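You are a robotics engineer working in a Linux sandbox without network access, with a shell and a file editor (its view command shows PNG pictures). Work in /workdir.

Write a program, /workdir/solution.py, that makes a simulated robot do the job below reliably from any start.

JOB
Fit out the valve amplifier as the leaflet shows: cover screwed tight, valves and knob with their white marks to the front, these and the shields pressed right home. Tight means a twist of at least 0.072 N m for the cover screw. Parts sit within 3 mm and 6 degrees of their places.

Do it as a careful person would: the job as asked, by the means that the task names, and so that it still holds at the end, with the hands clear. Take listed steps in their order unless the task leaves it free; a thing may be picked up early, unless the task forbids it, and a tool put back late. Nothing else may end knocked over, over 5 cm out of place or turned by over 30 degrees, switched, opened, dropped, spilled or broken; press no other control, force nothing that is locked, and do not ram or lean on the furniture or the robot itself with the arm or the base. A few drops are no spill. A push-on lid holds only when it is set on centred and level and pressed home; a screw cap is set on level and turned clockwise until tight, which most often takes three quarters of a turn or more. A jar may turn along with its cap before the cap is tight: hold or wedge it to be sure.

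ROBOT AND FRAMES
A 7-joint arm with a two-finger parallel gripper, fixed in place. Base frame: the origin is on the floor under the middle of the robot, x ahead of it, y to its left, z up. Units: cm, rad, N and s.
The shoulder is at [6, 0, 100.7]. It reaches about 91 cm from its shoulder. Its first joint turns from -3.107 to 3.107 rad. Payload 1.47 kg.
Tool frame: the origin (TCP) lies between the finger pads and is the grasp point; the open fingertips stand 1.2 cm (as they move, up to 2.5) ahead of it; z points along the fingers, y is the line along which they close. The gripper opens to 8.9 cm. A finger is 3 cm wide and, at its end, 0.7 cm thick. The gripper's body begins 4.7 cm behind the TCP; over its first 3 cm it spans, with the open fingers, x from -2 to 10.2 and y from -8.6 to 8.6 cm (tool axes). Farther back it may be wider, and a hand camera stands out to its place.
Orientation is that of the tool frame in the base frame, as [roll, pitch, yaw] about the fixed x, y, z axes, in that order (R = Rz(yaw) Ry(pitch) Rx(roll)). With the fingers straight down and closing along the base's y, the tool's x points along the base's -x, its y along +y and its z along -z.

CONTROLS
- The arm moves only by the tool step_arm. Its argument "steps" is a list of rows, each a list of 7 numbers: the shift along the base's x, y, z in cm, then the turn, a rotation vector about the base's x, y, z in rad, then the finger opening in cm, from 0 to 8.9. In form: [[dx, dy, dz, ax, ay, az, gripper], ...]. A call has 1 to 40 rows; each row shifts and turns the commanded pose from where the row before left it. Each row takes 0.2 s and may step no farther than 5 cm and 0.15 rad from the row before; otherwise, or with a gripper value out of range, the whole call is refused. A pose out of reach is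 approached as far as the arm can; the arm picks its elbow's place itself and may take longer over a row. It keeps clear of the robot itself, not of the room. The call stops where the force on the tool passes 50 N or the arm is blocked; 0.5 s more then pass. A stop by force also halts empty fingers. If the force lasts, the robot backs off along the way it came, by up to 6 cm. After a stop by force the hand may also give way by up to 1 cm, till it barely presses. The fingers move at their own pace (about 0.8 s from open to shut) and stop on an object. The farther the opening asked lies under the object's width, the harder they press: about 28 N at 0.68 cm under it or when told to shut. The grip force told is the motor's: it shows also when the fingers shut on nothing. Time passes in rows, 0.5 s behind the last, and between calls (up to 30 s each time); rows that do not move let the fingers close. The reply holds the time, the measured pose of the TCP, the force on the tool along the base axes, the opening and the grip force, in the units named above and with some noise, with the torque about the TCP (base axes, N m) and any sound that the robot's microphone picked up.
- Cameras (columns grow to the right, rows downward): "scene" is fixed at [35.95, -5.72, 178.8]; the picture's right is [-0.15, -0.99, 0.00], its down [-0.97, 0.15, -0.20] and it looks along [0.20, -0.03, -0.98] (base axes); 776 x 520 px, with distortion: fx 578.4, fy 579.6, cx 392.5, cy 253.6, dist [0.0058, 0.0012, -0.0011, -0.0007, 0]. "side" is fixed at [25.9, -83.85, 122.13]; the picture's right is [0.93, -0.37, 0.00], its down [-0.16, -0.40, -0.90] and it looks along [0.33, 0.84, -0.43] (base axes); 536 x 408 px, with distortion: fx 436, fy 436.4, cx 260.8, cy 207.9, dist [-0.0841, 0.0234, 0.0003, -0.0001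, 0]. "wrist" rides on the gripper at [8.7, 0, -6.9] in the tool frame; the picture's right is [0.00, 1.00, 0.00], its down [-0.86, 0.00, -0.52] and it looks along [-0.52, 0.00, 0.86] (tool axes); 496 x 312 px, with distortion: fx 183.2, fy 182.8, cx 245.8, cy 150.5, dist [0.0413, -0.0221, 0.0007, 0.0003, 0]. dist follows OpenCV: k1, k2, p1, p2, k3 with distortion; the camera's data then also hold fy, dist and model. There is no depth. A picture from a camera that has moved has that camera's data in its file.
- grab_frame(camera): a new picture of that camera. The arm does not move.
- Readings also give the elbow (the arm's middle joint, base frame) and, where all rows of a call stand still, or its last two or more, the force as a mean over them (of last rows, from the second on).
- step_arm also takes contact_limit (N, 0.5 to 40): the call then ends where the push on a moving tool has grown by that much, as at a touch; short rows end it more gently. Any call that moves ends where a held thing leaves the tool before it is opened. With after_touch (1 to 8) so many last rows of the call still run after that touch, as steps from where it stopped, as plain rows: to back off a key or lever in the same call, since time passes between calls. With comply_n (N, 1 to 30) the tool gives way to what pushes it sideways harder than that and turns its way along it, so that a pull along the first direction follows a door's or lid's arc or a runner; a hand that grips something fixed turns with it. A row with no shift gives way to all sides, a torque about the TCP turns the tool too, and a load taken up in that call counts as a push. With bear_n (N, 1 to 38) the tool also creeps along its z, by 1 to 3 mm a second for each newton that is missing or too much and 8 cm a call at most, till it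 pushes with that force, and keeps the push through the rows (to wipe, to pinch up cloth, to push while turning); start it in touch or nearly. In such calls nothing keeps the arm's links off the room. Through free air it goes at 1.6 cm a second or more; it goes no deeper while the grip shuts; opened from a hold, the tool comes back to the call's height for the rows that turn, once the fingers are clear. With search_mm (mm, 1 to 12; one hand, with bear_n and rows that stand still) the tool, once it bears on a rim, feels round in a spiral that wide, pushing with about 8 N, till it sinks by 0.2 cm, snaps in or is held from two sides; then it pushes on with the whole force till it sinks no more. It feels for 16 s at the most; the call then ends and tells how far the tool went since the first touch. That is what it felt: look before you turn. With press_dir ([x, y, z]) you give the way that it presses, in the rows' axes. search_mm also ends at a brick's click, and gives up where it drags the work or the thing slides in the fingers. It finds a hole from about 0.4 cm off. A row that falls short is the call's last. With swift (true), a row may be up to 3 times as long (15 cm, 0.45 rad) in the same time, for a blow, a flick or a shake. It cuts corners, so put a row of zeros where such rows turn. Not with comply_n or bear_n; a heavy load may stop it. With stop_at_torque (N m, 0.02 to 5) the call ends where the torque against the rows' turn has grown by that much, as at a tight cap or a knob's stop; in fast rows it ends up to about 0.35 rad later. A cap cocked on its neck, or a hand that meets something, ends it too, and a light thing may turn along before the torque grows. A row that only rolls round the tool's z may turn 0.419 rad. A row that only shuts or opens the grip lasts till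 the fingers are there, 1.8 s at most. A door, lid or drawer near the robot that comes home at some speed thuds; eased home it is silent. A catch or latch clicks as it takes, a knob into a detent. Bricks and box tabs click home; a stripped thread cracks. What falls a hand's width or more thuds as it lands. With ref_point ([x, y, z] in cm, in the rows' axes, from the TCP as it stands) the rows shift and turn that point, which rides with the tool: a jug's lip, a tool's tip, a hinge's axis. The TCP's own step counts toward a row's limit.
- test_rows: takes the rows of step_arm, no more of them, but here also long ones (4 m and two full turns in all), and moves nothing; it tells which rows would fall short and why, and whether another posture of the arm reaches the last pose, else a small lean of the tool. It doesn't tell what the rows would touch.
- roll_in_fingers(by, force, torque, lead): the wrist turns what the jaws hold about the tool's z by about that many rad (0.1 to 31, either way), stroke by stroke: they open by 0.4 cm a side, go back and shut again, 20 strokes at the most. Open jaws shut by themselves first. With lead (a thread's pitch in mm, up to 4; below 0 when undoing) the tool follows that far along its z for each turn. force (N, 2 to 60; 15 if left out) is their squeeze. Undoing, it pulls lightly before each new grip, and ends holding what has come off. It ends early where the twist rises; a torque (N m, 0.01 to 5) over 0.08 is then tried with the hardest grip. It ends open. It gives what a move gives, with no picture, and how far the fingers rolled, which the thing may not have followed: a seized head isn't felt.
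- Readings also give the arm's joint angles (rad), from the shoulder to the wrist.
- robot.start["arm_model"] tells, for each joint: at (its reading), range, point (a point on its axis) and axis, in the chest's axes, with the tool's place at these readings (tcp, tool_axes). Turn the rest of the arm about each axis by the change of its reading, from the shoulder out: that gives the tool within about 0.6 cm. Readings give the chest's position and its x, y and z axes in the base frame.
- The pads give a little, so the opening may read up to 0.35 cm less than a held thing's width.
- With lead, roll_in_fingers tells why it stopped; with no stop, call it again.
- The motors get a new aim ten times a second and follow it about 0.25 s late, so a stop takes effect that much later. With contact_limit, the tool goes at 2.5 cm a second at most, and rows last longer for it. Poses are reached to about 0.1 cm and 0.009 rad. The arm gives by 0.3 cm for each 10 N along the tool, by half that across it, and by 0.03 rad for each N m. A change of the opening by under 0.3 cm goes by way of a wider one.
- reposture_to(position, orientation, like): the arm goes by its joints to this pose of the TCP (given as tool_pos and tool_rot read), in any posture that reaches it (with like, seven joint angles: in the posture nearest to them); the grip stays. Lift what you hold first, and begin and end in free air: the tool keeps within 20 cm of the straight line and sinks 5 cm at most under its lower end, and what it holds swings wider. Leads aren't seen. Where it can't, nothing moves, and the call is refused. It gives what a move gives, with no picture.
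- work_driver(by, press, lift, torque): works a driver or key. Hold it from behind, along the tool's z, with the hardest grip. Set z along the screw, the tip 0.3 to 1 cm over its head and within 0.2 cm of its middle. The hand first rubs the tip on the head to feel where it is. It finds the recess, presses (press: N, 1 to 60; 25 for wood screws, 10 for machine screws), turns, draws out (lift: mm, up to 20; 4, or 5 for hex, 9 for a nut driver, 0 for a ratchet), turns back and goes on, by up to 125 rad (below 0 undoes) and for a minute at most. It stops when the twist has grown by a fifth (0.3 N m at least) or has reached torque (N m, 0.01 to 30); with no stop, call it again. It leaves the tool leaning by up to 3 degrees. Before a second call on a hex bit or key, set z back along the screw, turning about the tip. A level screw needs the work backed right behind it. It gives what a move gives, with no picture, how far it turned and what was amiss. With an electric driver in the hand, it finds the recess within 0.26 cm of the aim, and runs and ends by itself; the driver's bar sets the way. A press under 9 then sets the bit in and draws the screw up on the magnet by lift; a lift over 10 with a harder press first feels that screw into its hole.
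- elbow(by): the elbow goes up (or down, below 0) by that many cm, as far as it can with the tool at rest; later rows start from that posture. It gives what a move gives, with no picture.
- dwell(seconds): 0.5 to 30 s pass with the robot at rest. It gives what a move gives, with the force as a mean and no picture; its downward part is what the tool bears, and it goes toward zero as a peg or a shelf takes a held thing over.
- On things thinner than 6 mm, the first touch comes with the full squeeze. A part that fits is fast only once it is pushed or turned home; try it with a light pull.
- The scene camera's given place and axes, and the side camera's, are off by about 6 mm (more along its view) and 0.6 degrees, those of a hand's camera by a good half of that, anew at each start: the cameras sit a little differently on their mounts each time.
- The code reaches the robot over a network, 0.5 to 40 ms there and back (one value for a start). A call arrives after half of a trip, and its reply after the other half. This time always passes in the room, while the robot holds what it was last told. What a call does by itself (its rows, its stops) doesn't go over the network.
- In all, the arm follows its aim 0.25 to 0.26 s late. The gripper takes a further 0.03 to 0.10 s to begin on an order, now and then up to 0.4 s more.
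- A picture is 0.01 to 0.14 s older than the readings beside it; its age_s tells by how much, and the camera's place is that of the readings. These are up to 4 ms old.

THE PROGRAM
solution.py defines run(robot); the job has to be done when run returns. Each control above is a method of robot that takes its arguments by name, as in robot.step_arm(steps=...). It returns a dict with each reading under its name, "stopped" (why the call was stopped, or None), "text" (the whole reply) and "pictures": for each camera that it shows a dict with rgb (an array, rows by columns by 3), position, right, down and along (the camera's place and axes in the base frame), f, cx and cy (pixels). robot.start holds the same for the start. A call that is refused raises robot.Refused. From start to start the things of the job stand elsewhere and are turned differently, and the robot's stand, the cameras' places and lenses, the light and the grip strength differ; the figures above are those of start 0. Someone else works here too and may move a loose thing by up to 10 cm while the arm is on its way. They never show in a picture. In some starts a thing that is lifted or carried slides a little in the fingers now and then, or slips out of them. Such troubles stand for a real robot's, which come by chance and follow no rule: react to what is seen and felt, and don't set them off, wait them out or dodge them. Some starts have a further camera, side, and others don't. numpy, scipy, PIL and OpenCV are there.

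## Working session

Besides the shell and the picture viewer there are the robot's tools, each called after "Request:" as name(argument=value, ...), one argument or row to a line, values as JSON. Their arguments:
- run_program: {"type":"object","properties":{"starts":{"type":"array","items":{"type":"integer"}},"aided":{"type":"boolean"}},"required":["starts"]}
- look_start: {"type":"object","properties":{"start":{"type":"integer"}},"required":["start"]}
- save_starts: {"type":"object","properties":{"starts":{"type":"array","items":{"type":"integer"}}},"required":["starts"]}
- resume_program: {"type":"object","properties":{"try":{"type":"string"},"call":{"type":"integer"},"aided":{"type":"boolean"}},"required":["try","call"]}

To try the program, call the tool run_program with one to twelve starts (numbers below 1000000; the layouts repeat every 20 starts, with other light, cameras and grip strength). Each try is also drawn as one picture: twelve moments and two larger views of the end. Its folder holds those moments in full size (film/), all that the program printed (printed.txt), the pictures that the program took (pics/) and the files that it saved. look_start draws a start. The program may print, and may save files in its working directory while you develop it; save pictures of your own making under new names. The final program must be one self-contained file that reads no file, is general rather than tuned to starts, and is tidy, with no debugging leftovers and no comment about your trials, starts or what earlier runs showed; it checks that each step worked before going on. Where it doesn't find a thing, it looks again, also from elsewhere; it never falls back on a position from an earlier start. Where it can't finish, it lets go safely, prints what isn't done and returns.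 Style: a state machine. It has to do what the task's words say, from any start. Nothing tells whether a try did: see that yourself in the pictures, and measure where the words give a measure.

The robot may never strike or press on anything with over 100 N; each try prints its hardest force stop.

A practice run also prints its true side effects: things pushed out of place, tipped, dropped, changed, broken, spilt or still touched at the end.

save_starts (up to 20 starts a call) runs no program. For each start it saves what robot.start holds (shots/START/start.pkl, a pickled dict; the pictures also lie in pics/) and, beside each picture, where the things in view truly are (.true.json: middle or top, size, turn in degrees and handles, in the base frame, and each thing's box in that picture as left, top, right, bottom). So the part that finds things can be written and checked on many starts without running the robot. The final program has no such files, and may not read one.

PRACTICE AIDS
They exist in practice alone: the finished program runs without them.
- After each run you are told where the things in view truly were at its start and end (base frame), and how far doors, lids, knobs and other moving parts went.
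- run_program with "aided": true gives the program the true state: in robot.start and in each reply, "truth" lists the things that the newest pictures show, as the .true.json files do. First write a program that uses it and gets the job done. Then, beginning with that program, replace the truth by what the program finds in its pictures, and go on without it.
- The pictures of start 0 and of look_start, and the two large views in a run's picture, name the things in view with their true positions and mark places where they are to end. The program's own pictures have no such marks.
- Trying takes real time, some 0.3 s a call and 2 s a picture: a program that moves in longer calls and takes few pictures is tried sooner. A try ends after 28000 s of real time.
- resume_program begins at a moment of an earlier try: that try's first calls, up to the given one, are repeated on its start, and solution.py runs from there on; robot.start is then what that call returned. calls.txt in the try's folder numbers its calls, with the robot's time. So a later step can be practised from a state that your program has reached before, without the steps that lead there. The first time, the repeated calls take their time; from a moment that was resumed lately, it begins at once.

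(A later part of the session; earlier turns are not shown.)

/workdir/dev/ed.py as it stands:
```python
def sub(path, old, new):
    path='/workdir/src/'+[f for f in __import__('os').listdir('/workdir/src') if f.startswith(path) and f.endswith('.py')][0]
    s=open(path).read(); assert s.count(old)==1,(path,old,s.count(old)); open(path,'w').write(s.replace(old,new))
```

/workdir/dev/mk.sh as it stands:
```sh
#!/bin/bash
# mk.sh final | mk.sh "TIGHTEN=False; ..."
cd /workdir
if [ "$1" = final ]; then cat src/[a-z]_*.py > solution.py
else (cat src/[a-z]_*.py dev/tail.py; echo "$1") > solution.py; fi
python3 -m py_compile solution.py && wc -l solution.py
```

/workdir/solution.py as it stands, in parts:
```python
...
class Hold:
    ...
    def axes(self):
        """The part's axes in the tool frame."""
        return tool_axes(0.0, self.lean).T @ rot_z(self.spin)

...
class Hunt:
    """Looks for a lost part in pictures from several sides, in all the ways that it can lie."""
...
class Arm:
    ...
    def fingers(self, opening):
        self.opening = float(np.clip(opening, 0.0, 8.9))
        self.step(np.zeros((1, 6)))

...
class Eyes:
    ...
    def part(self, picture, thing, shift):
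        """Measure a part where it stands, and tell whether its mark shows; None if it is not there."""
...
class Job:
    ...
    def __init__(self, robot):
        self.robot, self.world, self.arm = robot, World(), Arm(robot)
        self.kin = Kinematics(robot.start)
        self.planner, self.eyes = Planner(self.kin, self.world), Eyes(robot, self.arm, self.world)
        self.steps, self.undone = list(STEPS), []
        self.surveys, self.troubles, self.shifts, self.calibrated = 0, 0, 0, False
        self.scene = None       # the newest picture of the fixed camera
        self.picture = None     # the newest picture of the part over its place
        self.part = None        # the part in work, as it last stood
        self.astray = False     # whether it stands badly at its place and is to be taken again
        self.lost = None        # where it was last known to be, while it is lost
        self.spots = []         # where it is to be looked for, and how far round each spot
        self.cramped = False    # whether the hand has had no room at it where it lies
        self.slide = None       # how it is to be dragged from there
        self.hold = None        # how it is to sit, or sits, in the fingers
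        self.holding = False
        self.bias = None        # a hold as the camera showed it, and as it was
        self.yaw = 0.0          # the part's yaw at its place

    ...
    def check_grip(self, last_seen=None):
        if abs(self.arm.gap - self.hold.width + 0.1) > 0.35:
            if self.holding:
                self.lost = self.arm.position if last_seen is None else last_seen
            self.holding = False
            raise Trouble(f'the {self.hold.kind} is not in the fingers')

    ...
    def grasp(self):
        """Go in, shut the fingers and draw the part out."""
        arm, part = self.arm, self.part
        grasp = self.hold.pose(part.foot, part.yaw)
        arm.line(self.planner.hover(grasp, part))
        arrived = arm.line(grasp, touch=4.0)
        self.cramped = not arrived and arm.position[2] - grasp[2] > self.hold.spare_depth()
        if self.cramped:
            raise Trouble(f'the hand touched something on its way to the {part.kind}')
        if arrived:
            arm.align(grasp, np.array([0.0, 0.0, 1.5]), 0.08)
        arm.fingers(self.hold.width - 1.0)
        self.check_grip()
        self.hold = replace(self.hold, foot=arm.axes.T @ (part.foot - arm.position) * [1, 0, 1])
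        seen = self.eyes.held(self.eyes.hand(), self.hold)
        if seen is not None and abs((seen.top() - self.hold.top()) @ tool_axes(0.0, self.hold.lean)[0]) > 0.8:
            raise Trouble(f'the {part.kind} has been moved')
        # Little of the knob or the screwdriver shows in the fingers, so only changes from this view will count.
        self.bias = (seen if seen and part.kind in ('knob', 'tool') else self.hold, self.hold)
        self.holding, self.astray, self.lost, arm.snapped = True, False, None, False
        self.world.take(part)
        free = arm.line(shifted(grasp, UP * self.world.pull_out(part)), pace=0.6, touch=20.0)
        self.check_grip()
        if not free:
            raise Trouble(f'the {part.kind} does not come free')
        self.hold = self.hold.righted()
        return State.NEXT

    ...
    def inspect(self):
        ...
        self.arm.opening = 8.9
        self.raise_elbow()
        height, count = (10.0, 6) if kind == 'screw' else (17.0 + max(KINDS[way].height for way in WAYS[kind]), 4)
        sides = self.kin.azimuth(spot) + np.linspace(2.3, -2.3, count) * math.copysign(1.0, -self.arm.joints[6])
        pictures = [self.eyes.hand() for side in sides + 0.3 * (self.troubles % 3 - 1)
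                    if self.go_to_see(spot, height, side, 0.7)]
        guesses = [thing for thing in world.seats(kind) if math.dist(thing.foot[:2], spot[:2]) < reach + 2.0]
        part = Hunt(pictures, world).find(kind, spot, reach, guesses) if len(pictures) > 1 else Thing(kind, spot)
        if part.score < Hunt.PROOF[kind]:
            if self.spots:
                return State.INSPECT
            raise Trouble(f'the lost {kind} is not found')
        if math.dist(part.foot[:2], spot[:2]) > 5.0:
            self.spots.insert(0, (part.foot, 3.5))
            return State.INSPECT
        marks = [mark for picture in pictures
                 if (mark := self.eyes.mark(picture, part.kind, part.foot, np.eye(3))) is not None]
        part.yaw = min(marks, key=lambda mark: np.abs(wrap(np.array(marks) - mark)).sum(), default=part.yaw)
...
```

Request:
run_program(
  starts=[15,3],
  aided=true,
)

```text
start 15: the program ran to its end; ended at 476 s after 300 calls; force stops 0; side effects: none; picture: runs/068_start15/film.png
truly, at the start (base frame, cm): amplifier chassis middle [48.8, -3.0, 78.5], turned -90.0 degrees; transformer cover middle [48.0, -28.6, 75.6], turned -84.0 degrees; cover screw middle [56.7, -34.4, 75.6], turned 161.0 degrees; cover screw middle [55.6, -37.8, 75.6], turned 161.0 degrees; volume knob middle [69.5, -12.2, 73.9], turned -41.0 degrees; rectifier valve middle [55.6, 19.6, 79.5], turned -145.0 degrees; driver valve middle [43.5, 26.7, 78.6], turned 155.0 degrees; driver valve middle [47.6, 19.6, 78.6], turned -130.0 degrees; power valve middle [51.5, 26.8, 80.4], turned 140.0 degrees; power valve middle [59.5, 26.8, 80.4], turned -165.0 degrees; valve shield middle [39.0, -21.7, 77.1], turned 178.0 degrees; valve shield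 middle [39.3, -31.0, 77.1], turned 157.0 degrees; valve rack middle [51.6, 23.2, 74.3], turned -90.0 degrees; electric cross screwdriver middle [57.7, 43.5, 88.9], turned -90.0 degrees; woofer screw middle [47.3, 38.1, 75.6], turned 180.0 degrees; woofer screw middle [47.3, 41.7, 75.6], turned 180.0 degrees
truly, at the end (base frame, cm): amplifier chassis middle [48.8, -3.0, 78.5], turned -90.0 degrees; transformer cover middle [48.0, -28.6, 75.6], turned -84.0 degrees; cover screw middle [56.7, -34.4, 75.6], turned 161.0 degrees; cover screw middle [55.6, -37.8, 75.6], turned 161.0 degrees; volume knob middle [69.5, -12.2, 73.9], turned -41.0 degrees; rectifier valve middle [48.6, -3.0, 82.9], turned 180.0 degrees; driver valve middle [42.8, -9.8, 81.9], turned 180.0 degrees; driver valve middle [42.7, 3.8, 81.9], turned 180.0 degrees; power valve middle [48.4, -14.8, 83.7], turned 180.0 degrees; power valve middle [48.3, 8.8, 83.7], turned 180.0 degrees; valve shield middle [39.0, -21.7, 77.1], turned 178.0 degrees; valve shield middle [39.3, -31.0, 77.1], turned 157.0 degrees; cross screwdriver middle [40.0, 41.0, 74.5], turned -90.0 degrees; woofer screw middle [47.3, 38.1, 75.6], turned 180.0 degrees; valve rack middle [51.6, 23.2, 74.3], turned -90.0 degrees; woofer screw middle [47.3, 41.7, 75.6], turned 180.0 degrees
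truly, parts that move: way bar (green end pushed in: it drives in; red: o slides from -5 (shut) to 5 (open) mm: 5 at the start, 5 to 5 on the way, 5 at the end; electric cross screwdriver shaft turns from 0 (shut) to 360 (open) degrees: -0 at the start, -0 to -0 on the way, -0 at the end
carry: the rectifier is not in the fingers
carry: the driver is not in the fingers
carry: the power is not in the fingers
The amplifier is fitted out.

start 3: the program ran to its end; ended at 426 s after 292 calls; force stops 0; side effects: none; picture: runs/068_start3/film.png
truly, at the start (base frame, cm): amplifier chassis middle [53.8, -3.0, 78.5], turned -90.0 degrees; transformer cover middle [53.9, -26.8, 75.6], turned -83.0 degrees; cover screw middle [62.2, -30.3, 75.6], turned -143.0 degrees; cover screw middle [64.4, -33.2, 75.6], turned -143.0 degrees; volume knob middle [65.4, -23.4, 73.9], turned -55.0 degrees; rectifier valve middle [69.3, 20.9, 79.5], turned -128.0 degrees; driver valve middle [55.7, 24.4, 78.6], turned 172.0 degrees; driver valve middle [61.6, 18.6, 78.6], turned -113.0 degrees; power valve middle [63.4, 26.7, 80.4], turned 157.0 degrees; power valve middle [71.0, 29.0, 80.4], turned -148.0 degrees; valve shield middle [43.3, -25.2, 77.1], turned -178.0 degrees; valve shield middle [47.5, -37.1, 77.1], turned -165.0 degrees; electric cross screwdriver middle [73.3, -24.4, 88.9], turned -102.0 degrees; way bar (green end pushed in: it drives in; red: o middle [72.9, -24.3, 83.8], slid to 0.5 (shut -0.5, open 0.5); electric cross screwdriver shaft middle [73.4, -24.4, 78.5], turned to -0.0 degrees (shut 0.0, open 360.0); cover screw block middle [63.3, -31.8, 74.2], turned -53.0 degrees
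truly, at the end (base frame, cm): amplifier chassis middle [53.8, -3.0, 78.5], turned -90.0 degrees; transformer cover middle [53.9, -26.8, 75.6], turned -83.0 degrees; cover screw middle [62.2, -30.3, 75.6], turned -143.0 degrees; cover screw middle [64.4, -33.2, 75.6], turned -143.0 degrees; volume knob middle [65.4, -23.4, 73.9], turned -55.0 degrees; rectifier valve middle [53.6, -3.0, 82.9], turned 180.0 degrees; driver valve middle [47.8, 3.8, 81.8], turned 180.0 degrees; driver valve middle [47.8, -9.8, 81.9], turned 180.0 degrees; power valve middle [53.4, -14.8, 83.7], turned 180.0 degrees; power valve middle [53.4, 8.7, 83.7], turned 180.0 degrees; valve shield middle [43.3, -25.2, 77.1], turned -178.0 degrees; valve shield middle [47.5, -37.1, 77.1], turned -165.0 degrees; cross screwdriver middle [45.0, 41.0, 74.5], turned -90.0 degrees; woofer screw middle [52.3, 38.1, 75.6], turned 180.0 degrees; woofer screw middle [52.3, 41.7, 75.6], turned 180.0 degrees; electric cross screwdriver middle [62.7, 43.5, 88.9], turned -90.0 degrees
truly, parts that move: way bar (green end pushed in: it drives in; red: o slides from -5 (shut) to 5 (open) mm: 5 at the start, 5 to 5 on the way, 5 at the end; electric cross screwdriver shaft turns from 0 (shut) to 360 (open) degrees: -0 at the start, -0 to -0 on the way, -0 at the end
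carry: the rectifier is not in the fingers
carry: the driver is not in the fingers
carry: the power is not in the fingers
The amplifier is fitted out.
```

```bash
cd /workdir; dev/mk.sh final; for r in runs/068*; do echo $r; grep -v "^      #" $r/trace.txt | grep -v "fit chassis" | cut -c1-130 | tail -90 | grep -v "hold \["; done
```

```text
2508 solution.py
runs/068_start15
    rectifier [55.58 19.7  74.23] s=0.67 err [-0.02  0.1   0.18] yaw 1.9 tilt 0
#15 t=60.7 grasp rectifier
carry: the rectifier is not in the fingers
#27 t=76.7 recover rectifier
#30 t=79.1 locate rectifier
    rectifier [55.61 19.77 74.23] s=0.69 err [ 0.01 -0.03  0.18] yaw 1.1 tilt 0
#35 t=98.5 approach rectifier
    rectifier [55.62 19.78 74.23] s=0.68 err [ 0.02 -0.02  0.18] yaw 0.1 tilt 0
#37 t=101.3 grasp rectifier
#44 t=110.3 carry rectifier
   in hand rectifier [48.48 -2.98 80.52] s=0.00 err [-0.12 -0.08  0.27] yaw 0.5 tilt 0
#46 t=115.0 press_in rectifier
#72 t=145.8 release rectifier
#74 t=148.7 check rectifier
#74 t=148.7 locate right driver valve
    driver [43.54 26.82 74.23] s=0.66 err [0.04 0.12 0.13] yaw 2.3 tilt 0
#77 t=159.1 approach right driver valve
    driver [43.55 26.76 74.23] s=0.71 err [0.05 0.06 0.13] yaw 0.6 tilt 0
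#79 t=162.2 grasp right driver valve
carry: the driver is not in the fingers
#90 t=176.3 recover right driver valve
#93 t=178.7 locate right driver valve
    driver [43.56 26.85 74.23] s=0.67 err [ 0.06 -0.05  0.13] yaw -0.7 tilt 0
#95 t=180.1 approach right driver valve
    driver [43.53 26.89 74.23] s=0.70 err [ 0.03 -0.01  0.13] yaw 0.4 tilt 0
#97 t=183.1 grasp right driver valve
#104 t=192.2 carry right driver valve
   in hand driver [42.72 -9.65 82.28] s=0.00 err [0.02 0.05 0.18] yaw 1.3 tilt 1
#107 t=203.2 press_in right driver valve
#142 t=241.0 release right driver valve
#144 t=244.1 check right driver valve
#144 t=244.1 locate left driver valve
    driver [47.6  19.57 74.23] s=0.61 err [ 0.   -0.03  0.13] yaw -0.5 tilt 0
#150 t=266.0 approach left driver valve
    driver [47.58 19.58 74.23] s=0.71 err [-0.02 -0.02  0.13] yaw 0.0 tilt 0
#153 t=277.9 grasp left driver valve
#159 t=286.3 carry left driver valve
   in hand driver [42.92  3.96 82.27] s=0.00 err [-0.08  0.06  0.27] yaw 0.1 tilt 0
#161 t=289.9 press_in left driver valve
#190 t=322.9 release left driver valve
#192 t=326.2 check left driver valve
#192 t=326.2 locate right power valve
    power [51.49 26.82 74.23] s=0.69 err [-0.01  0.02  0.18] yaw 0.4 tilt 0
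#194 t=328.8 approach right power valve
    power [51.53 26.86 74.23] s=0.75 err [0.03 0.06 0.18] yaw 0.5 tilt 0
#196 t=331.6 grasp right power valve
carry: the power is not in the fingers
#206 t=345.0 recover right power valve
#209 t=347.4 locate right power valve
    power [51.54 26.81 74.23] s=0.67 err [-0.06  0.01  0.18] yaw 0.2 tilt 0
#211 t=348.8 approach right power valve
    power [51.46 26.88 74.23] s=0.70 err [-0.14  0.08  0.18] yaw 3.4 tilt 0
#213 t=351.6 grasp right power valve
#219 t=360.3 carry right power valve
   in hand power [ 48.38 -14.67  81.04] s=0.00 err [-0.02  0.03  0.09] yaw -0.3 tilt 0
#224 t=372.8 press_in right power valve
#252 t=404.5 release right power valve
#254 t=407.6 check right power valve
#254 t=407.6 locate left power valve
    power [59.53 26.91 74.23] s=0.68 err [0.03 0.11 0.18] yaw 1.9 tilt 0
#257 t=418.6 approach left power valve
    power [59.49 26.86 74.23] s=0.72 err [-0.01  0.06  0.18] yaw 0.6 tilt 0
#259 t=421.6 grasp left power valve
#265 t=430.2 carry left power valve
   in hand power [48.43  8.56 80.86] s=0.00 err [ 0.03 -0.04  0.01] yaw 1.3 tilt 0
#267 t=435.5 press_in left power valve
#295 t=467.5 release left power valve
#297 t=470.6 check left power valve
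#297 t=470.6 finish 
The amplifier is fitted out.
runs/068_start3
    rectifier [69.29 20.94 74.13] s=0.68 err [-0.01  0.04  0.08] yaw -1.1 tilt 0
#15 t=57.0 grasp rectifier
carry: the rectifier is not in the fingers
#25 t=69.7 recover rectifier
#28 t=72.1 locate rectifier
    rectifier [69.33 20.81 74.13] s=0.70 err [0.03 0.01 0.08] yaw -0.4 tilt 0
#32 t=76.2 approach rectifier
    rectifier [69.35 20.86 74.13] s=0.70 err [0.05 0.06 0.08] yaw -1.6 tilt 0
#34 t=79.7 grasp rectifier
#41 t=88.5 carry rectifier
   in hand rectifier [53.43 -3.18 80.82] s=0.00 err [0.03 0.02 0.07] yaw -1.3 tilt 1
#45 t=96.7 press_in rectifier
#71 t=127.6 release rectifier
#73 t=130.7 check rectifier
#73 t=130.7 locate right driver valve
    driver [61.66 18.69 74.13] s=0.62 err [0.06 0.09 0.03] yaw -1.6 tilt 0
#75 t=132.8 approach right driver valve
    driver [61.63 18.59 74.13] s=0.66 err [ 0.03 -0.01  0.03] yaw -0.8 tilt 0
#77 t=136.0 grasp right driver valve
carry: the driver is not in the fingers
#87 t=149.6 recover right driver valve
#90 t=152.2 locate right driver valve
    driver [61.61 18.64 74.13] s=0.64 err [0.11 0.04 0.03] yaw -1.6 tilt 0
#92 t=153.8 approach right driver valve
    driver [61.53 18.57 74.13] s=0.65 err [ 0.03 -0.03  0.03] yaw 2.5 tilt 0
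#94 t=157.1 grasp right driver valve
#101 t=166.2 carry right driver valve
   in hand driver [47.94 -9.48 82.49] s=0.00 err [ 0.04  0.02 -0.01] yaw -1.1 tilt 1
#103 t=172.5 press_in right driver valve
#132 t=205.2 release right driver valve
#134 t=208.1 check right driver valve
#134 t=208.1 locate left driver valve
    driver [55.76 24.33 74.13] s=0.67 err [ 0.06 -0.07  0.03] yaw -0.1 tilt 0
#137 t=219.0 approach left driver valve
    driver [55.73 24.31 74.13] s=0.72 err [ 0.03 -0.09  0.03] yaw -0.5 tilt 0
#139 t=222.1 grasp left driver valve
#145 t=230.5 carry left driver valve
   in hand driver [47.86  3.68 82.15] s=0.00 err [ 0.06 -0.02  0.05] yaw 1.2 tilt 0
#147 t=234.9 press_in left driver valve
#184 t=273.6 release left driver valve
#186 t=276.5 check left driver valve
#186 t=276.5 locate right power valve
    power [63.36 26.69 74.13] s=0.69 err [-0.04 -0.01  0.08] yaw 0.8 tilt 0
#188 t=279.5 approach right power valve
    power [63.28 26.69 74.13] s=0.69 err [-0.12 -0.01  0.08] yaw 0.3 tilt 0
#190 t=282.4 grasp right power valve
carry: the power is not in the fingers
#202 t=296.8 recover right power valve
#205 t=299.3 locate right power valve
    power [63.31 26.67 74.13] s=0.67 err [0.01 0.07 0.08] yaw 2.2 tilt 0
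#207 t=300.5 approach right power valve
    power [63.27 26.63 74.13] s=0.69 err [-0.03  0.03  0.08] yaw 0.9 tilt 0
#209 t=303.7 grasp right power valve
#214 t=311.6 carry right power valve
   in hand power [ 53.35 -14.73  80.9 ] s=0.00 err [-0.05 -0.03  0.05] yaw -0.9 tilt 0
#217 t=323.0 press_in right power valve
#243 t=353.2 release right power valve
#245 t=356.3 check right power valve
#245 t=356.3 locate left power valve
    power [71.01 28.96 74.13] s=0.70 err [ 0.01 -0.04  0.08] yaw -1.0 tilt 0
#248 t=367.8 approach left power valve
    power [70.91 28.98 74.13] s=0.70 err [-0.09 -0.02  0.08] yaw 0.1 tilt 0
#250 t=371.0 grasp left power valve
#256 t=379.5 carry left power valve
   in hand power [53.68  8.64 80.84] s=0.00 err [-0.02 -0.06 -0.01] yaw -0.3 tilt 0
#258 t=384.4 press_in left power valve
#286 t=416.2 release left power valve
#288 t=419.3 check left power valve
#288 t=419.3 finish 
The amplifier is fitted out.
```

```bash
cd /workdir; python3 - <<'E'
exec(open('dev/ed.py').read())
sub('f','''        self.cramped = False    # whether the hand has had no room at it where it lies
''','''        self.misses = []        # where the fingers have shut on nothing since they last held a part
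        self.cramped = False    # whether the hand has had no room at it where it lies
''')
sub('f','''        arm.fingers(self.hold.width - 1.0)
        self.check_grip()
        self.hold = replace(self.hold, foot=arm.axes.T @ (part.foot''','''        arm.fingers(self.hold.width - 1.0)
        self.misses = [*self.misses, part] if arm.gap < self.hold.width - 0.6 else []
        self.check_grip()
        self.hold = replace(self.hold, foot=arm.axes.T @ (part.foot''')
sub('f','''        if part.score < Hunt.PROOF[kind]:
''','''        mistaken = kind != 'screw' and sum(map(part.is_like, self.misses)) > 1      # only a screw is easily missed
        if part.score < Hunt.PROOF[kind] or mistaken:
''')
E
dev/mk.sh final; diff dev/final_067.py solution.py; awk 'length>125' solution.py | wc -l; cp solution.py dev/final_069.py; rm -rf src_069; cp -r src src_069
```

```text
2511 solution.py
1858a1859
>         self.misses = []        # where the fingers have shut on nothing since they last held a part
2125a2127,2129
>         if self.lost is not None and self.place.kind not in WAYS:       # it may have dropped back into its hole
>             self.world.restore(self.part)
>             self.lost = None
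2131c2135
<         if self.lost is not None and self.place.kind in WAYS:
---
>         if self.lost is not None:
2186a2191
>         self.misses = [*self.misses, part] if arm.gap < self.hold.width - 0.6 else []
2405c2410,2411
<         if part.score < Hunt.PROOF[kind]:
---
>         mistaken = kind != 'screw' and sum(map(part.is_like, self.misses)) > 1      # only a screw is easily missed
>         if part.score < Hunt.PROOF[kind] or mistaken:
0
```

Request:
run_program(
  starts=[1040,1041,1042,1043,1044,1045,1046,1047,1048,1049],
)

```text
start 1040: the program ran to its end; ended at 733 s after 469 calls; force stops 0; side effects: none; picture: runs/069_start1040/film.png
truly, at the start (base frame, cm): amplifier chassis middle [53.8, -8.0, 78.5], turned -90.0 degrees; transformer cover middle [52.6, -36.4, 75.6], turned -88.0 degrees; volume knob middle [52.9, -27.6, 73.9], turned -50.0 degrees; rectifier valve middle [65.8, 16.9, 79.5], turned -141.0 degrees; driver valve middle [53.3, 23.3, 78.6], turned 159.0 degrees; driver valve middle [57.8, 16.3, 78.6], turned -126.0 degrees; power valve middle [61.3, 23.8, 80.4], turned 144.0 degrees; power valve middle [69.3, 24.3, 80.4], turned -161.0 degrees; valve shield middle [44.2, -31.2, 77.1], turned 180.0 degrees; valve shield middle [45.7, -41.5, 77.1], turned 179.0 degrees; valve rack middle [61.5, 20.2, 74.3], turned -86.0 degrees
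truly, at the end (base frame, cm): amplifier chassis middle [53.8, -8.0, 78.5], turned -90.0 degrees; transformer cover middle [60.5, -8.0, 81.4], turned -90.0 degrees; volume knob middle [47.2, -8.0, 79.9], turned -92.0 degrees; rectifier valve middle [53.6, -8.0, 82.8], turned 180.0 degrees; driver valve middle [47.8, -14.8, 81.9], turned 180.0 degrees; driver valve middle [47.7, -1.2, 81.9], turned 180.0 degrees; power valve middle [53.3, -19.8, 83.7], turned 180.0 degrees; power valve middle [53.4, 3.7, 83.7], turned 180.0 degrees; valve shield middle [47.8, -14.8, 82.9], turned -155.0 degrees; valve shield middle [47.8, -1.2, 82.9], turned -132.0 degrees; cross screwdriver middle [45.0, 36.0, 74.5], turned -90.0 degrees; woofer screw middle [52.3, 33.1, 75.6], turned 180.0 degrees; electric cross screwdriver middle [62.7, 38.5, 88.9], turned -90.0 degrees; woofer screw block middle [52.3, 38.5, 74.2], turned -90.0 degrees; way bar (green end pushed in: it drives in; red: o middle [62.2, 38.5, 83.8], slid to 0.5 (shut -0.5, open 0.5); woofer screw middle [52.3, 43.9, 75.6], turned 180.0 degrees
truly, parts that move: way bar (green end pushed in: it drives in; red: o slides from -5 (shut) to 5 (open) mm: 5 at the start, 5 to 5 on the way, 5 at the end; electric cross screwdriver shaft turns from 0 (shut) to 360 (open) degrees: -0 at the start, -4459.7 to -0 on the way, -0 at the end
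The amplifier is fitted out.

start 1041: the program ran to its end; ended at 709 s after 455 calls; force stops 0; side effects: none; picture: runs/069_start1041/film.png
truly, at the start (base frame, cm): amplifier chassis middle [43.8, 2.0, 78.5], turned -90.0 degrees; transformer cover middle [45.4, -25.3, 75.6], turned -81.0 degrees; cover screw middle [55.7, -26.3, 75.6], turned -175.0 degrees; cover screw middle [56.1, -29.9, 75.6], turned -175.0 degrees; volume knob middle [55.1, -17.1, 73.9], turned -27.0 degrees; rectifier valve middle [50.3, 23.1, 79.5], turned -147.0 degrees; driver valve middle [38.5, 30.7, 78.6], turned 153.0 degrees; driver valve middle [42.3, 23.4, 78.6], turned -132.0 degrees; power valve middle [46.5, 30.5, 80.4], turned 138.0 degrees; power valve middle [54.5, 30.2, 80.4], turned -167.0 degrees; valve shield middle [35.5, -17.4, 77.1], turned 31.0 degrees; valve shield middle [37.1, -24.9, 77.1], turned 152.0 degrees; electric cross screwdriver middle [64.0, -27.0, 88.9], turned -91.0 degrees; way bar (green end pushed in: it drives in; red: o middle [63.5, -27.0, 83.8], slid to 0.5 (shut -0.5, open 0.5); cross screwdriver middle [61.3, 9.7, 74.5], turned -86.0 degrees; electric cross screwdriver shaft middle [64.0, -27.0, 78.5], turned to -0.0 degrees (shut 0.0, open 360.0)
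truly, at the end (base frame, cm): amplifier chassis middle [43.8, 2.0, 78.5], turned -90.0 degrees; transformer cover middle [50.4, 2.1, 81.4], turned -90.0 degrees; cover screw middle [50.4, -1.9, 83.4], turned 173.0 degrees; cover screw middle [50.4, 5.9, 83.4], turned 176.0 degrees; volume knob middle [37.2, 2.0, 79.9], turned -92.0 degrees; rectifier valve middle [43.6, 2.0, 82.8], turned 180.0 degrees; driver valve middle [37.8, -4.8, 81.8], turned 180.0 degrees; driver valve middle [37.8, 8.8, 81.9], turned 180.0 degrees; power valve middle [43.3, -9.8, 83.8], turned 180.0 degrees; power valve middle [43.5, 13.8, 83.7], turned 180.0 degrees; valve shield middle [37.8, 8.8, 82.9], turned 117.0 degrees; valve shield middle [37.8, -4.8, 82.9], turned 179.0 degrees; valve rack middle [46.4, 26.9, 74.3], turned -92.0 degrees; woofer screw middle [42.3, 43.1, 75.6], turned 180.0 degrees; cross screwdriver middle [35.0, 46.0, 74.5], turned -90.0 degrees; electric cross screwdriver middle [52.7, 48.5, 88.9], turned -90.0 degrees
truly, parts that move: way bar (green end pushed in: it drives in; red: o slides from -5 (shut) to 5 (open) mm: 5 at the start, 5 to 5 on the way, 5 at the end; electric cross screwdriver shaft turns from 0 (shut) to 360 (open) degrees: -0 at the start, -4527.9 to -0 on the way, -0 at the end
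The amplifier is fitted out.

start 1042: the program ran to its end; ended at 758 s after 479 calls; force stops 0; side effects: none; picture: runs/069_start1042/film.png
truly, at the start (base frame, cm): amplifier chassis middle [63.8, 7.0, 78.5], turned -90.0 degrees; transformer cover middle [65.7, -20.1, 75.6], turned -88.0 degrees; cover screw middle [74.9, -19.0, 75.6], turned -180.0 degrees; cover screw middle [74.9, -22.6, 75.6], turned -180.0 degrees; volume knob middle [82.0, -7.8, 73.9], turned -10.0 degrees; rectifier valve middle [67.1, 27.9, 79.5], turned -137.0 degrees; driver valve middle [54.2, 33.4, 78.6], turned 163.0 degrees; driver valve middle [59.1, 26.9, 78.6], turned -122.0 degrees; power valve middle [62.1, 34.5, 80.4], turned 148.0 degrees; power valve middle [70.0, 35.6, 80.4], turned -157.0 degrees; valve shield middle [56.0, -14.8, 77.1], turned 48.0 degrees; valve shield middle [54.3, -25.4, 77.1], turned -154.0 degrees
truly, at the end (base frame, cm): amplifier chassis middle [63.8, 7.0, 78.5], turned -90.0 degrees; transformer cover middle [70.4, 6.9, 81.4], turned 90.0 degrees; cover screw middle [70.4, 3.1, 83.4], turned -113.0 degrees; cover screw middle [70.4, 10.9, 83.4], turned 148.0 degrees; volume knob middle [57.2, 7.0, 79.9], turned -91.0 degrees; rectifier valve middle [63.6, 7.0, 82.9], turned 180.0 degrees; driver valve middle [57.8, 0.2, 81.9], turned 180.0 degrees; driver valve middle [57.8, 13.7, 81.9], turned 180.0 degrees; power valve middle [63.4, -4.8, 83.7], turned 180.0 degrees; power valve middle [63.4, 18.7, 83.8], turned 180.0 degrees; valve shield middle [57.8, 13.8, 82.9], turned 83.0 degrees; valve shield middle [57.8, 0.2, 82.9], turned -124.0 degrees
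truly, parts that move: way bar (green end pushed in: it drives in; red: o slides from -5 (shut) to 5 (open) mm: 5 at the start, 5 to 5 on the way, 5 at the end; electric cross screwdriver shaft turns from 0 (shut) to 360 (open) degrees: -0 at the start, -4572.2 to -0 on the way, -0 at the end
The amplifier is fitted out.

start 1043: the program ran to its end; ended at 703 s after 453 calls; force stops 0; side effects: none; picture: runs/069_start1043/film.png
truly, at the start (base frame, cm): amplifier chassis middle [53.8, -3.0, 78.5], turned -90.0 degrees; transformer cover middle [53.9, -26.8, 75.6], turned -83.0 degrees; volume knob middle [65.4, -23.4, 73.9], turned -55.0 degrees; rectifier valve middle [69.3, 20.9, 79.5], turned -128.0 degrees; driver valve middle [55.7, 24.4, 78.6], turned 172.0 degrees; driver valve middle [61.6, 18.6, 78.6], turned -113.0 degrees; power valve middle [63.4, 26.7, 80.4], turned 157.0 degrees; power valve middle [71.0, 29.0, 80.4], turned -148.0 degrees; valve shield middle [43.3, -25.2, 77.1], turned -178.0 degrees; valve shield middle [47.5, -37.1, 77.1], turned -165.0 degrees; electric cross screwdriver middle [73.3, -24.4, 88.9], turned -102.0 degrees
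truly, at the end (base frame, cm): amplifier chassis middle [53.8, -3.0, 78.5], turned -90.0 degrees; transformer cover middle [60.3, -3.0, 81.4], turned -90.0 degrees; cover screw middle [60.4, 0.9, 83.4], turned -162.0 degrees; cover screw middle [60.4, -6.9, 83.4], turned -173.0 degrees; volume knob middle [47.2, -3.0, 79.9], turned -88.0 degrees; rectifier valve middle [53.6, -3.0, 82.9], turned 180.0 degrees; driver valve middle [47.8, 3.8, 81.9], turned 180.0 degrees; driver valve middle [47.8, -9.8, 81.9], turned 180.0 degrees; power valve middle [53.3, -14.8, 83.8], turned 180.0 degrees; power valve middle [53.3, 8.8, 83.8], turned 180.0 degrees; valve shield middle [47.8, 3.8, 82.9], turned -143.0 degrees; valve shield middle [47.8, -9.8, 82.9], turned -140.0 degrees; cross screwdriver middle [45.0, 41.0, 74.5], turned -90.0 degrees; woofer screw middle [52.3, 38.1, 75.6], turned 180.0 degrees; woofer screw middle [52.3, 41.7, 75.6], turned 180.0 degrees; electric cross screwdriver middle [62.7, 43.5, 88.9], turned -90.0 degrees
truly, parts that move: way bar (green end pushed in: it drives in; red: o slides from -5 (shut) to 5 (open) mm: 5 at the start, 5 to 5 on the way, 5 at the end; electric cross screwdriver shaft turns from 0 (shut) to 360 (open) degrees: -0 at the start, -4491.3 to -0 on the way, -0 at the end
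The amplifier is fitted out.

start 1044: the program ran to its end; ended at 841 s after 544 calls; force stops 0; side effects: none; picture: runs/069_start1044/film.png
truly, at the start (base frame, cm): amplifier chassis middle [58.8, -8.0, 78.5], turned -90.0 degrees; transformer cover middle [59.8, -32.1, 75.6], turned -100.0 degrees; cover screw middle [70.2, -38.6, 75.6], turned -171.0 degrees; volume knob middle [69.3, -26.8, 73.9], turned -95.0 degrees; rectifier valve middle [63.7, 14.4, 79.5], turned -145.0 degrees; driver valve middle [51.6, 21.5, 78.6], turned 155.0 degrees; driver valve middle [55.7, 14.4, 78.6], turned -130.0 degrees; power valve middle [59.6, 21.6, 80.4], turned 140.0 degrees; power valve middle [67.6, 21.7, 80.4], turned -165.0 degrees; valve shield middle [52.0, -30.1, 77.1], turned -5.0 degrees; valve shield middle [50.8, -42.1, 77.1], turned 171.0 degrees
truly, at the end (base frame, cm): amplifier chassis middle [58.8, -8.0, 78.5], turned -90.0 degrees; transformer cover middle [65.4, -7.9, 81.4], turned -90.0 degrees; cover screw middle [65.4, -11.9, 83.4], turned 120.0 degrees; volume knob middle [52.2, -8.0, 79.9], turned -91.0 degrees; rectifier valve middle [58.6, -8.0, 82.8], turned 180.0 degrees; driver valve middle [52.7, -14.8, 81.9], turned 180.0 degrees; driver valve middle [52.7, -1.2, 81.9], turned 180.0 degrees; power valve middle [58.4, -19.8, 83.7], turned 180.0 degrees; power valve middle [58.4, 3.8, 83.7], turned 180.0 degrees; valve shield middle [52.8, -14.8, 82.9], turned 10.0 degrees; valve shield middle [52.8, -1.2, 82.9], turned -144.0 degrees; cross screwdriver middle [50.0, 36.0, 74.5], turned -90.0 degrees; woofer screw middle [57.3, 33.1, 75.6], turned 180.0 degrees; valve rack middle [59.6, 18.0,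 74.3], turned -90.0 degrees; woofer screw middle [57.3, 36.7, 75.6], turned 180.0 degrees
truly, parts that move: way bar (green end pushed in: it drives in; red: o slides from -5 (shut) to 5 (open) mm: 5 at the start, 5 to 5 on the way, 5 at the end; electric cross screwdriver shaft turns from 0 (shut) to 360 (open) degrees: -0 at the start, -4643.9 to -0 on the way, -0 at the end
grasp: the knob is not in the fingers
carry: the knob is not in the fingers
The amplifier is fitted out.

start 1045: the program ran to its end; ended at 753 s after 484 calls; force stops 0; side effects: none; picture: runs/069_start1045/film.png
truly, at the start (base frame, cm): amplifier chassis middle [53.8, -3.0, 78.5], turned -90.0 degrees; transformer cover middle [53.1, -28.1, 75.6], turned -96.0 degrees; cover screw middle [64.7, -29.9, 75.6], turned 171.0 degrees; cover screw middle [64.1, -33.4, 75.6], turned 171.0 degrees; volume knob middle [73.3, -17.8, 73.9], turned 21.0 degrees; rectifier valve middle [63.1, 19.8, 79.5], turned -144.0 degrees; driver valve middle [51.0, 26.8, 78.6], turned 156.0 degrees; driver valve middle [55.1, 19.7, 78.6], turned -129.0 degrees; power valve middle [59.0, 26.9, 80.4], turned 141.0 degrees; power valve middle [67.0, 27.1, 80.4], turned -164.0 degrees; valve shield middle [44.0, -24.0, 77.1], turned 176.0 degrees; valve shield middle [45.4, -31.5, 77.1], turned -159.0 degrees; valve rack middle [59.0, 23.3, 74.3], turned -89.0 degrees; woofer screw middle [52.3, 38.1, 75.6], turned 180.0 degrees; cross screwdriver middle [45.0, 41.0, 74.5], turned -90.0 degrees; woofer screw middle [52.3, 41.7, 75.6], turned 180.0 degrees
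truly, at the end (base frame, cm): amplifier chassis middle [53.8, -3.0, 78.5], turned -90.0 degrees; transformer cover middle [60.4, -3.1, 81.4], turned -89.0 degrees; cover screw middle [60.4, -6.9, 83.4], turned 105.0 degrees; cover screw middle [60.4, 0.9, 83.4], turned 127.0 degrees; volume knob middle [47.2, -3.0, 79.9], turned -90.0 degrees; rectifier valve middle [53.6, -3.0, 82.8], turned 180.0 degrees; driver valve middle [47.8, -9.8, 81.9], turned 180.0 degrees; driver valve middle [47.8, 3.8, 81.9], turned 180.0 degrees; power valve middle [53.3, -14.8, 83.7], turned 180.0 degrees; power valve middle [53.3, 8.7, 83.8], turned 180.0 degrees; valve shield middle [47.8, 3.8, 82.9], turned -154.0 degrees; valve shield middle [47.8, -9.8, 82.9], turned -134.0 degrees; cross screwdriver middle [45.0, 41.0, 74.5], turned -90.0 degrees; woofer screw middle [52.3, 38.1, 75.6], turned 180.0 degrees; woofer screw middle [52.3, 41.7, 75.6], turned 180.0 degrees; valve rack middle [59.0, 23.3, 74.3], turned -89.0 degrees
truly, parts that move: way bar (green end pushed in: it drives in; red: o slides from -5 (shut) to 5 (open) mm: 5 at the start, 5 to 5 on the way, 5 at the end; electric cross screwdriver shaft turns from 0 (shut) to 360 (open) degrees: -0 at the start, -5431.5 to -0 on the way, -0 at the end
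grasp: the knob is not in the fingers
The amplifier is fitted out.

start 1046: the program ran to its end; ended at 764 s after 478 calls; force stops 0; side effects: none; picture: runs/069_start1046/film.png
truly, at the start (base frame, cm): amplifier chassis middle [43.8, -13.0, 78.5], turned -90.0 degrees; transformer cover middle [45.8, -41.2, 75.6], turned -89.0 degrees; cover screw middle [58.2, -41.9, 75.6], turned -163.0 degrees; cover screw middle [59.2, -45.4, 75.6], turned -163.0 degrees; volume knob middle [48.2, -31.8, 73.9], turned -14.0 degrees; rectifier valve middle [55.8, 9.2, 79.5], turned -146.0 degrees; driver valve middle [43.9, 16.7, 78.6], turned 154.0 degrees; driver valve middle [47.8, 9.4, 78.6], turned -131.0 degrees; power valve middle [51.9, 16.5, 80.4], turned 139.0 degrees; power valve middle [59.9, 16.3, 80.4], turned -166.0 degrees; valve shield middle [37.6, -32.8, 77.1], turned -167.0 degrees; valve shield middle [35.2, -44.7, 77.1], turned 155.0 degrees; valve rack middle [51.9, 12.9, 74.3], turned -91.0 degrees; electric cross screwdriver middle [52.7, 33.5, 88.9], turned -90.0 degrees; way bar (green end pushed in: it drives in; red: o middle [52.2, 33.5, 83.8], slid to 0.5 (shut -0.5, open 0.5); woofer screw middle [42.3, 28.1, 75.6], turned 180.0 degrees
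truly, at the end (base frame, cm): amplifier chassis middle [43.8, -13.0, 78.5], turned -90.0 degrees; transformer cover middle [50.4, -13.0, 81.4], turned -90.0 degrees; cover screw middle [50.4, -16.9, 83.4], turned 159.0 degrees; cover screw middle [50.4, -9.1, 83.4], turned 136.0 degrees; volume knob middle [37.2, -13.0, 79.9], turned -95.0 degrees; rectifier valve middle [43.6, -13.0, 82.9], turned 180.0 degrees; driver valve middle [37.7, -19.8, 81.9], turned 180.0 degrees; driver valve middle [37.8, -6.2, 81.9], turned 180.0 degrees; power valve middle [43.3, -24.8, 83.7], turned 180.0 degrees; power valve middle [43.3, -1.2, 83.8], turned 180.0 degrees; valve shield middle [37.8, -6.2, 82.9], turned -125.0 degrees; valve shield middle [37.8, -19.8, 82.9], turned -159.0 degrees; electric cross screwdriver middle [60.8, -31.7, 88.9], turned -77.0 degrees; way bar (green end pushed in: it drives in; red: o middle [60.4, -32.0, 83.8], slid to 0.5 (shut -0.5, open 0.5); valve rack middle [51.9, 12.9, 74.3], turned -91.0 degrees; cross screwdriver middle [63.4, -6.2, 74.5], turned -113.0 degrees
truly, parts that move: way bar (green end pushed in: it drives in; red: o slides from -5 (shut) to 5 (open) mm: 5 at the start, 5 to 5 on the way, 5 at the end; electric cross screwdriver shaft turns from 0 (shut) to 360 (open) degrees: -0 at the start, -5837.8 to -0 on the way, -0 at the end
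The amplifier is fitted out.

start 1047: the program ran to its end; ended at 740 s after 470 calls; force stops 0; side effects: none; picture: runs/069_start1047/film.png
truly, at the start (base frame, cm): amplifier chassis middle [65.7, -2.4, 78.5], turned -80.0 degrees; transformer cover middle [65.5, -32.1, 75.6], turned -107.0 degrees; cover screw middle [73.7, -29.8, 75.6], turned -176.0 degrees; cover screw middle [73.9, -33.4, 75.6], turned -176.0 degrees; volume knob middle [66.2, -22.7, 73.9], turned -55.0 degrees; rectifier valve middle [69.4, 18.7, 79.5], turned -147.0 degrees; driver valve middle [57.6, 26.2, 78.6], turned 153.0 degrees; driver valve middle [61.4, 18.9, 78.6], turned -132.0 degrees; power valve middle [65.6, 26.0, 80.4], turned 138.0 degrees; power valve middle [73.6, 25.7, 80.4], turned -167.0 degrees; valve shield middle [56.5, -26.0, 77.1], turned 180.0 degrees; valve shield middle [55.9, -33.5, 77.1], turned 152.0 degrees; cross screwdriver middle [55.0, 41.0, 74.5], turned -90.0 degrees; woofer screw middle [62.3, 38.1, 75.6], turned 180.0 degrees; woofer screw middle [62.3, 41.7, 75.6], turned 180.0 degrees; valve rack middle [65.5, 22.4, 74.3], turned -92.0 degrees
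truly, at the end (base frame, cm): amplifier chassis middle [65.7, -2.4, 78.5], turned -80.0 degrees; transformer cover middle [72.2, -1.2, 81.4], turned -80.0 degrees; cover screw middle [72.9, -5.1, 83.4], turned -127.0 degrees; cover screw middle [71.5, 2.6, 83.4], turned 122.0 degrees; volume knob middle [59.2, -3.6, 79.9], turned -80.0 degrees; rectifier valve middle [65.5, -2.5, 82.8], turned -170.0 degrees; driver valve middle [61.0, -10.2, 81.9], turned -170.0 degrees; driver valve middle [58.5, 3.2, 81.9], turned -170.0 degrees; power valve middle [67.4, -14.1, 83.8], turned -170.0 degrees; power valve middle [63.1, 9.1, 83.7], turned -170.0 degrees; valve shield middle [58.6, 3.2, 82.9], turned -150.0 degrees; valve shield middle [61.0, -10.2, 82.9], turned -167.0 degrees
truly, parts that move: way bar (green end pushed in: it drives in; red: o slides from -5 (shut) to 5 (open) mm: 5 at the start, 5 to 5 on the way, 5 at the end; electric cross screwdriver shaft turns from 0 (shut) to 360 (open) degrees: -0 at the start, -4916.7 to -0 on the way, -0 at the end
The amplifier is fitted out.

start 1048: the program ran to its end; ended at 714 s after 464 calls; force stops 0; side effects: none; picture: runs/069_start1048/film.png
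truly, at the start (base frame, cm): amplifier chassis middle [63.8, -3.0, 78.5], turned -90.0 degrees; transformer cover middle [64.4, -29.2, 75.6], turned -95.0 degrees; cover screw middle [71.5, -34.3, 75.6], turned 175.0 degrees; cover screw middle [71.1, -37.9, 75.6], turned 175.0 degrees; volume knob middle [73.9, -22.5, 73.9], turned -22.0 degrees; rectifier valve middle [68.1, 18.7, 79.5], turned -147.0 degrees; driver valve middle [56.3, 26.2, 78.6], turned 153.0 degrees; driver valve middle [60.1, 18.9, 78.6], turned -132.0 degrees; power valve middle [64.3, 26.0, 80.4], turned 138.0 degrees; power valve middle [72.3, 25.7, 80.4], turned -167.0 degrees; valve shield middle [56.3, -23.1, 77.1], turned 174.0 degrees; valve shield middle [55.5, -33.8, 77.1], turned 164.0 degrees; cross screwdriver middle [55.0, 41.0, 74.5], turned -90.0 degrees; woofer screw middle [62.3, 38.1, 75.6], turned 180.0 degrees; electric cross screwdriver middle [72.7, 43.5, 88.9], turned -90.0 degrees; woofer screw middle [62.3, 41.7, 75.6], turned 180.0 degrees
truly, at the end (base frame, cm): amplifier chassis middle [63.8, -3.0, 78.5], turned -90.0 degrees; transformer cover middle [70.4, -3.1, 81.4], turned -90.0 degrees; cover screw middle [70.4, -6.9, 83.4], turned 118.0 degrees; cover screw middle [70.4, 0.9, 83.4], turned 140.0 degrees; volume knob middle [57.2, -3.0, 79.9], turned -89.0 degrees; rectifier valve middle [63.6, -3.0, 82.9], turned 180.0 degrees; driver valve middle [57.8, -9.8, 81.9], turned 180.0 degrees; driver valve middle [57.8, 3.8, 81.9], turned 180.0 degrees; power valve middle [63.3, -14.8, 83.8], turned 180.0 degrees; power valve middle [63.5, 8.7, 83.7], turned 180.0 degrees; valve shield middle [57.8, 3.8, 82.9], turned -147.0 degrees; valve shield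 middle [57.8, -9.8, 82.9], turned 179.0 degrees
truly, parts that move: way bar (green end pushed in: it drives in; red: o slides from -5 (shut) to 5 (open) mm: 5 at the start, 5 to 5 on the way, 5 at the end; electric cross screwdriver shaft turns from 0 (shut) to 360 (open) degrees: -0 at the start, -4568.4 to -0 on the way, -0 at the end
The amplifier is fitted out.

start 1049: the program ran to its end; ended at 709 s after 443 calls; force stops 0; side effects: none; picture: runs/069_start1049/film.png
truly, at the start (base frame, cm): amplifier chassis middle [60.1, -6.9, 78.5], turned -87.0 degrees; transformer cover middle [59.4, -35.6, 75.6], turned -85.0 degrees; cover screw middle [68.7, -36.5, 75.6], turned -158.0 degrees; cover screw middle [70.0, -39.8, 75.6], turned -158.0 degrees; volume knob middle [69.4, -29.6, 73.9], turned -43.0 degrees; rectifier valve middle [69.8, 13.4, 79.5], turned -142.0 degrees; driver valve middle [57.4, 19.9, 78.6], turned 158.0 degrees; driver valve middle [61.8, 12.9, 78.6], turned -127.0 degrees; power valve middle [65.3, 20.3, 80.4], turned 143.0 degrees; power valve middle [73.3, 20.8, 80.4], turned -162.0 degrees; valve shield middle [50.9, -28.0, 77.1], turned 163.0 degrees; valve shield middle [51.2, -39.1, 77.1], turned 122.0 degrees; woofer screw middle [57.3, 33.1, 75.6], turned 180.0 degrees; cross screwdriver middle [50.0, 36.0, 74.5], turned -90.0 degrees; electric cross screwdriver middle [67.7, 38.5, 88.9], turned -90.0 degrees; woofer screw middle [57.3, 36.7, 75.6], turned 180.0 degrees
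truly, at the end (base frame, cm): amplifier chassis middle [60.1, -6.9, 78.5], turned -87.0 degrees; transformer cover middle [66.7, -6.6, 81.4], turned -87.0 degrees; cover screw middle [66.9, -10.5, 83.4], turned 166.0 degrees; cover screw middle [66.5, -2.7, 83.4], turned 159.0 degrees; volume knob middle [53.5, -7.3, 79.9], turned -86.0 degrees; rectifier valve middle [59.9, -6.9, 82.9], turned -177.0 degrees; driver valve middle [54.4, -14.0, 81.9], turned -177.0 degrees; driver valve middle [53.7, -0.5, 81.9], turned -177.0 degrees; power valve middle [60.2, -18.7, 83.7], turned -177.0 degrees; power valve middle [59.1, 4.9, 83.8], turned -177.0 degrees; valve shield middle [53.8, -0.4, 82.9], turned -166.0 degrees; valve shield middle [54.5, -14.0, 82.9], turned 147.0 degrees; cross screwdriver middle [50.0, 36.0, 74.5], turned -90.0 degrees; woofer screw middle [57.3, 33.1, 75.6], turned 180.0 degrees; woofer screw middle [57.3, 36.7, 75.6], turned 180.0 degrees
truly, parts that move: way bar (green end pushed in: it drives in; red: o slides from -5 (shut) to 5 (open) mm: 5 at the start, 5 to 5 on the way, 5 at the end; electric cross screwdriver shaft turns from 0 (shut) to 360 (open) degrees: -0 at the start, -4575.3 to -0 on the way, -0 at the end
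The amplifier is fitted out.
```

```bash
cd /workdir; cmp solution.py dev/final_069.py && echo same; cat dev/t37.py; ls runs/069_start1040/film; for s in 1040 1044; do ls runs/069_start$s/pics | grep png | tail -8 | tr '\n' ' '; echo; done
```

```text
same
# t37.py RUN x y z [first frac]: crops of a point from the wrist pictures of an un-aided run
import sys,glob,json,cv2,numpy as np
def crops(run,pt,n=6,h=3.0,lo=0.55,hi=1.0):
    out=[]; fs=sorted(glob.glob(f'runs/{run}/pics/*wrist.json'))
    for f in fs[int(lo*len(fs)):int(hi*len(fs))]:
        d=json.load(open(f)); A=np.array([d['right'],d['down'],d['along']]); l=A@(np.array(pt)-d['position'])
        if l[2]<3: continue
        x,y=l[:2]/l[2]; r2=x*x+y*y; g=1+r2*(d['dist'][0]+d['dist'][1]*r2); u,v=x*g*d['f']+d['cx'],y*g*d['fy']+d['cy']
        if r2<1.2 and 20<u<476 and 20<v<230: out.append((np.linalg.norm(l),f,u,v,h*d['f']/l[2]))
    ims=[]
    for dist,f,u,v,s in sorted(out)[:n]:
        im=cv2.getRectSubPix(cv2.imread(f[:-5]+'.png'),(int(2*s),int(2*s)),(u,v)); im=cv2.resize(im,(200,200),interpolation=cv2.INTER_CUBIC)
        cv2.putText(im,run[-4:]+' '+f.split('/')[-1][:3],(2,12),0,0.4,(0,255,255)); ims.append(im)
    return np.hstack(ims+[np.zeros((200,200,3),np.uint8)]*(n-len(ims)))
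if __name__=='__main__':
    rows=[crops('057_start1012',(65.4,-8,84),h=6.5),crops('057_start1017',(70.4,-3,84),h=6.5),crops('057_start1019',(55.4,2,84),h=6.5),crops('057_start1010',(70.4,-8,84),h=6.5)]
    cv2.imwrite('v/a.png',np.vstack(rows))
00_0s.png
01_43s.png
02_75s.png
03_105s.png
04_137s.png
05_179s.png
06_241s.png
07_300s.png
08_374s.png
09_469s.png
10_610s.png
11_733s.png
426_wrist.png 428_wrist.png 434_wrist.png 438_wrist.png 469_wrist.png 472_wrist.png 476_wrist.png 479_wrist.png 
500_wrist.png 504_wrist.png 508_wrist.png 510_wrist.png 547_wrist.png 549_wrist.png 554_wrist.png 557_wrist.png 
```

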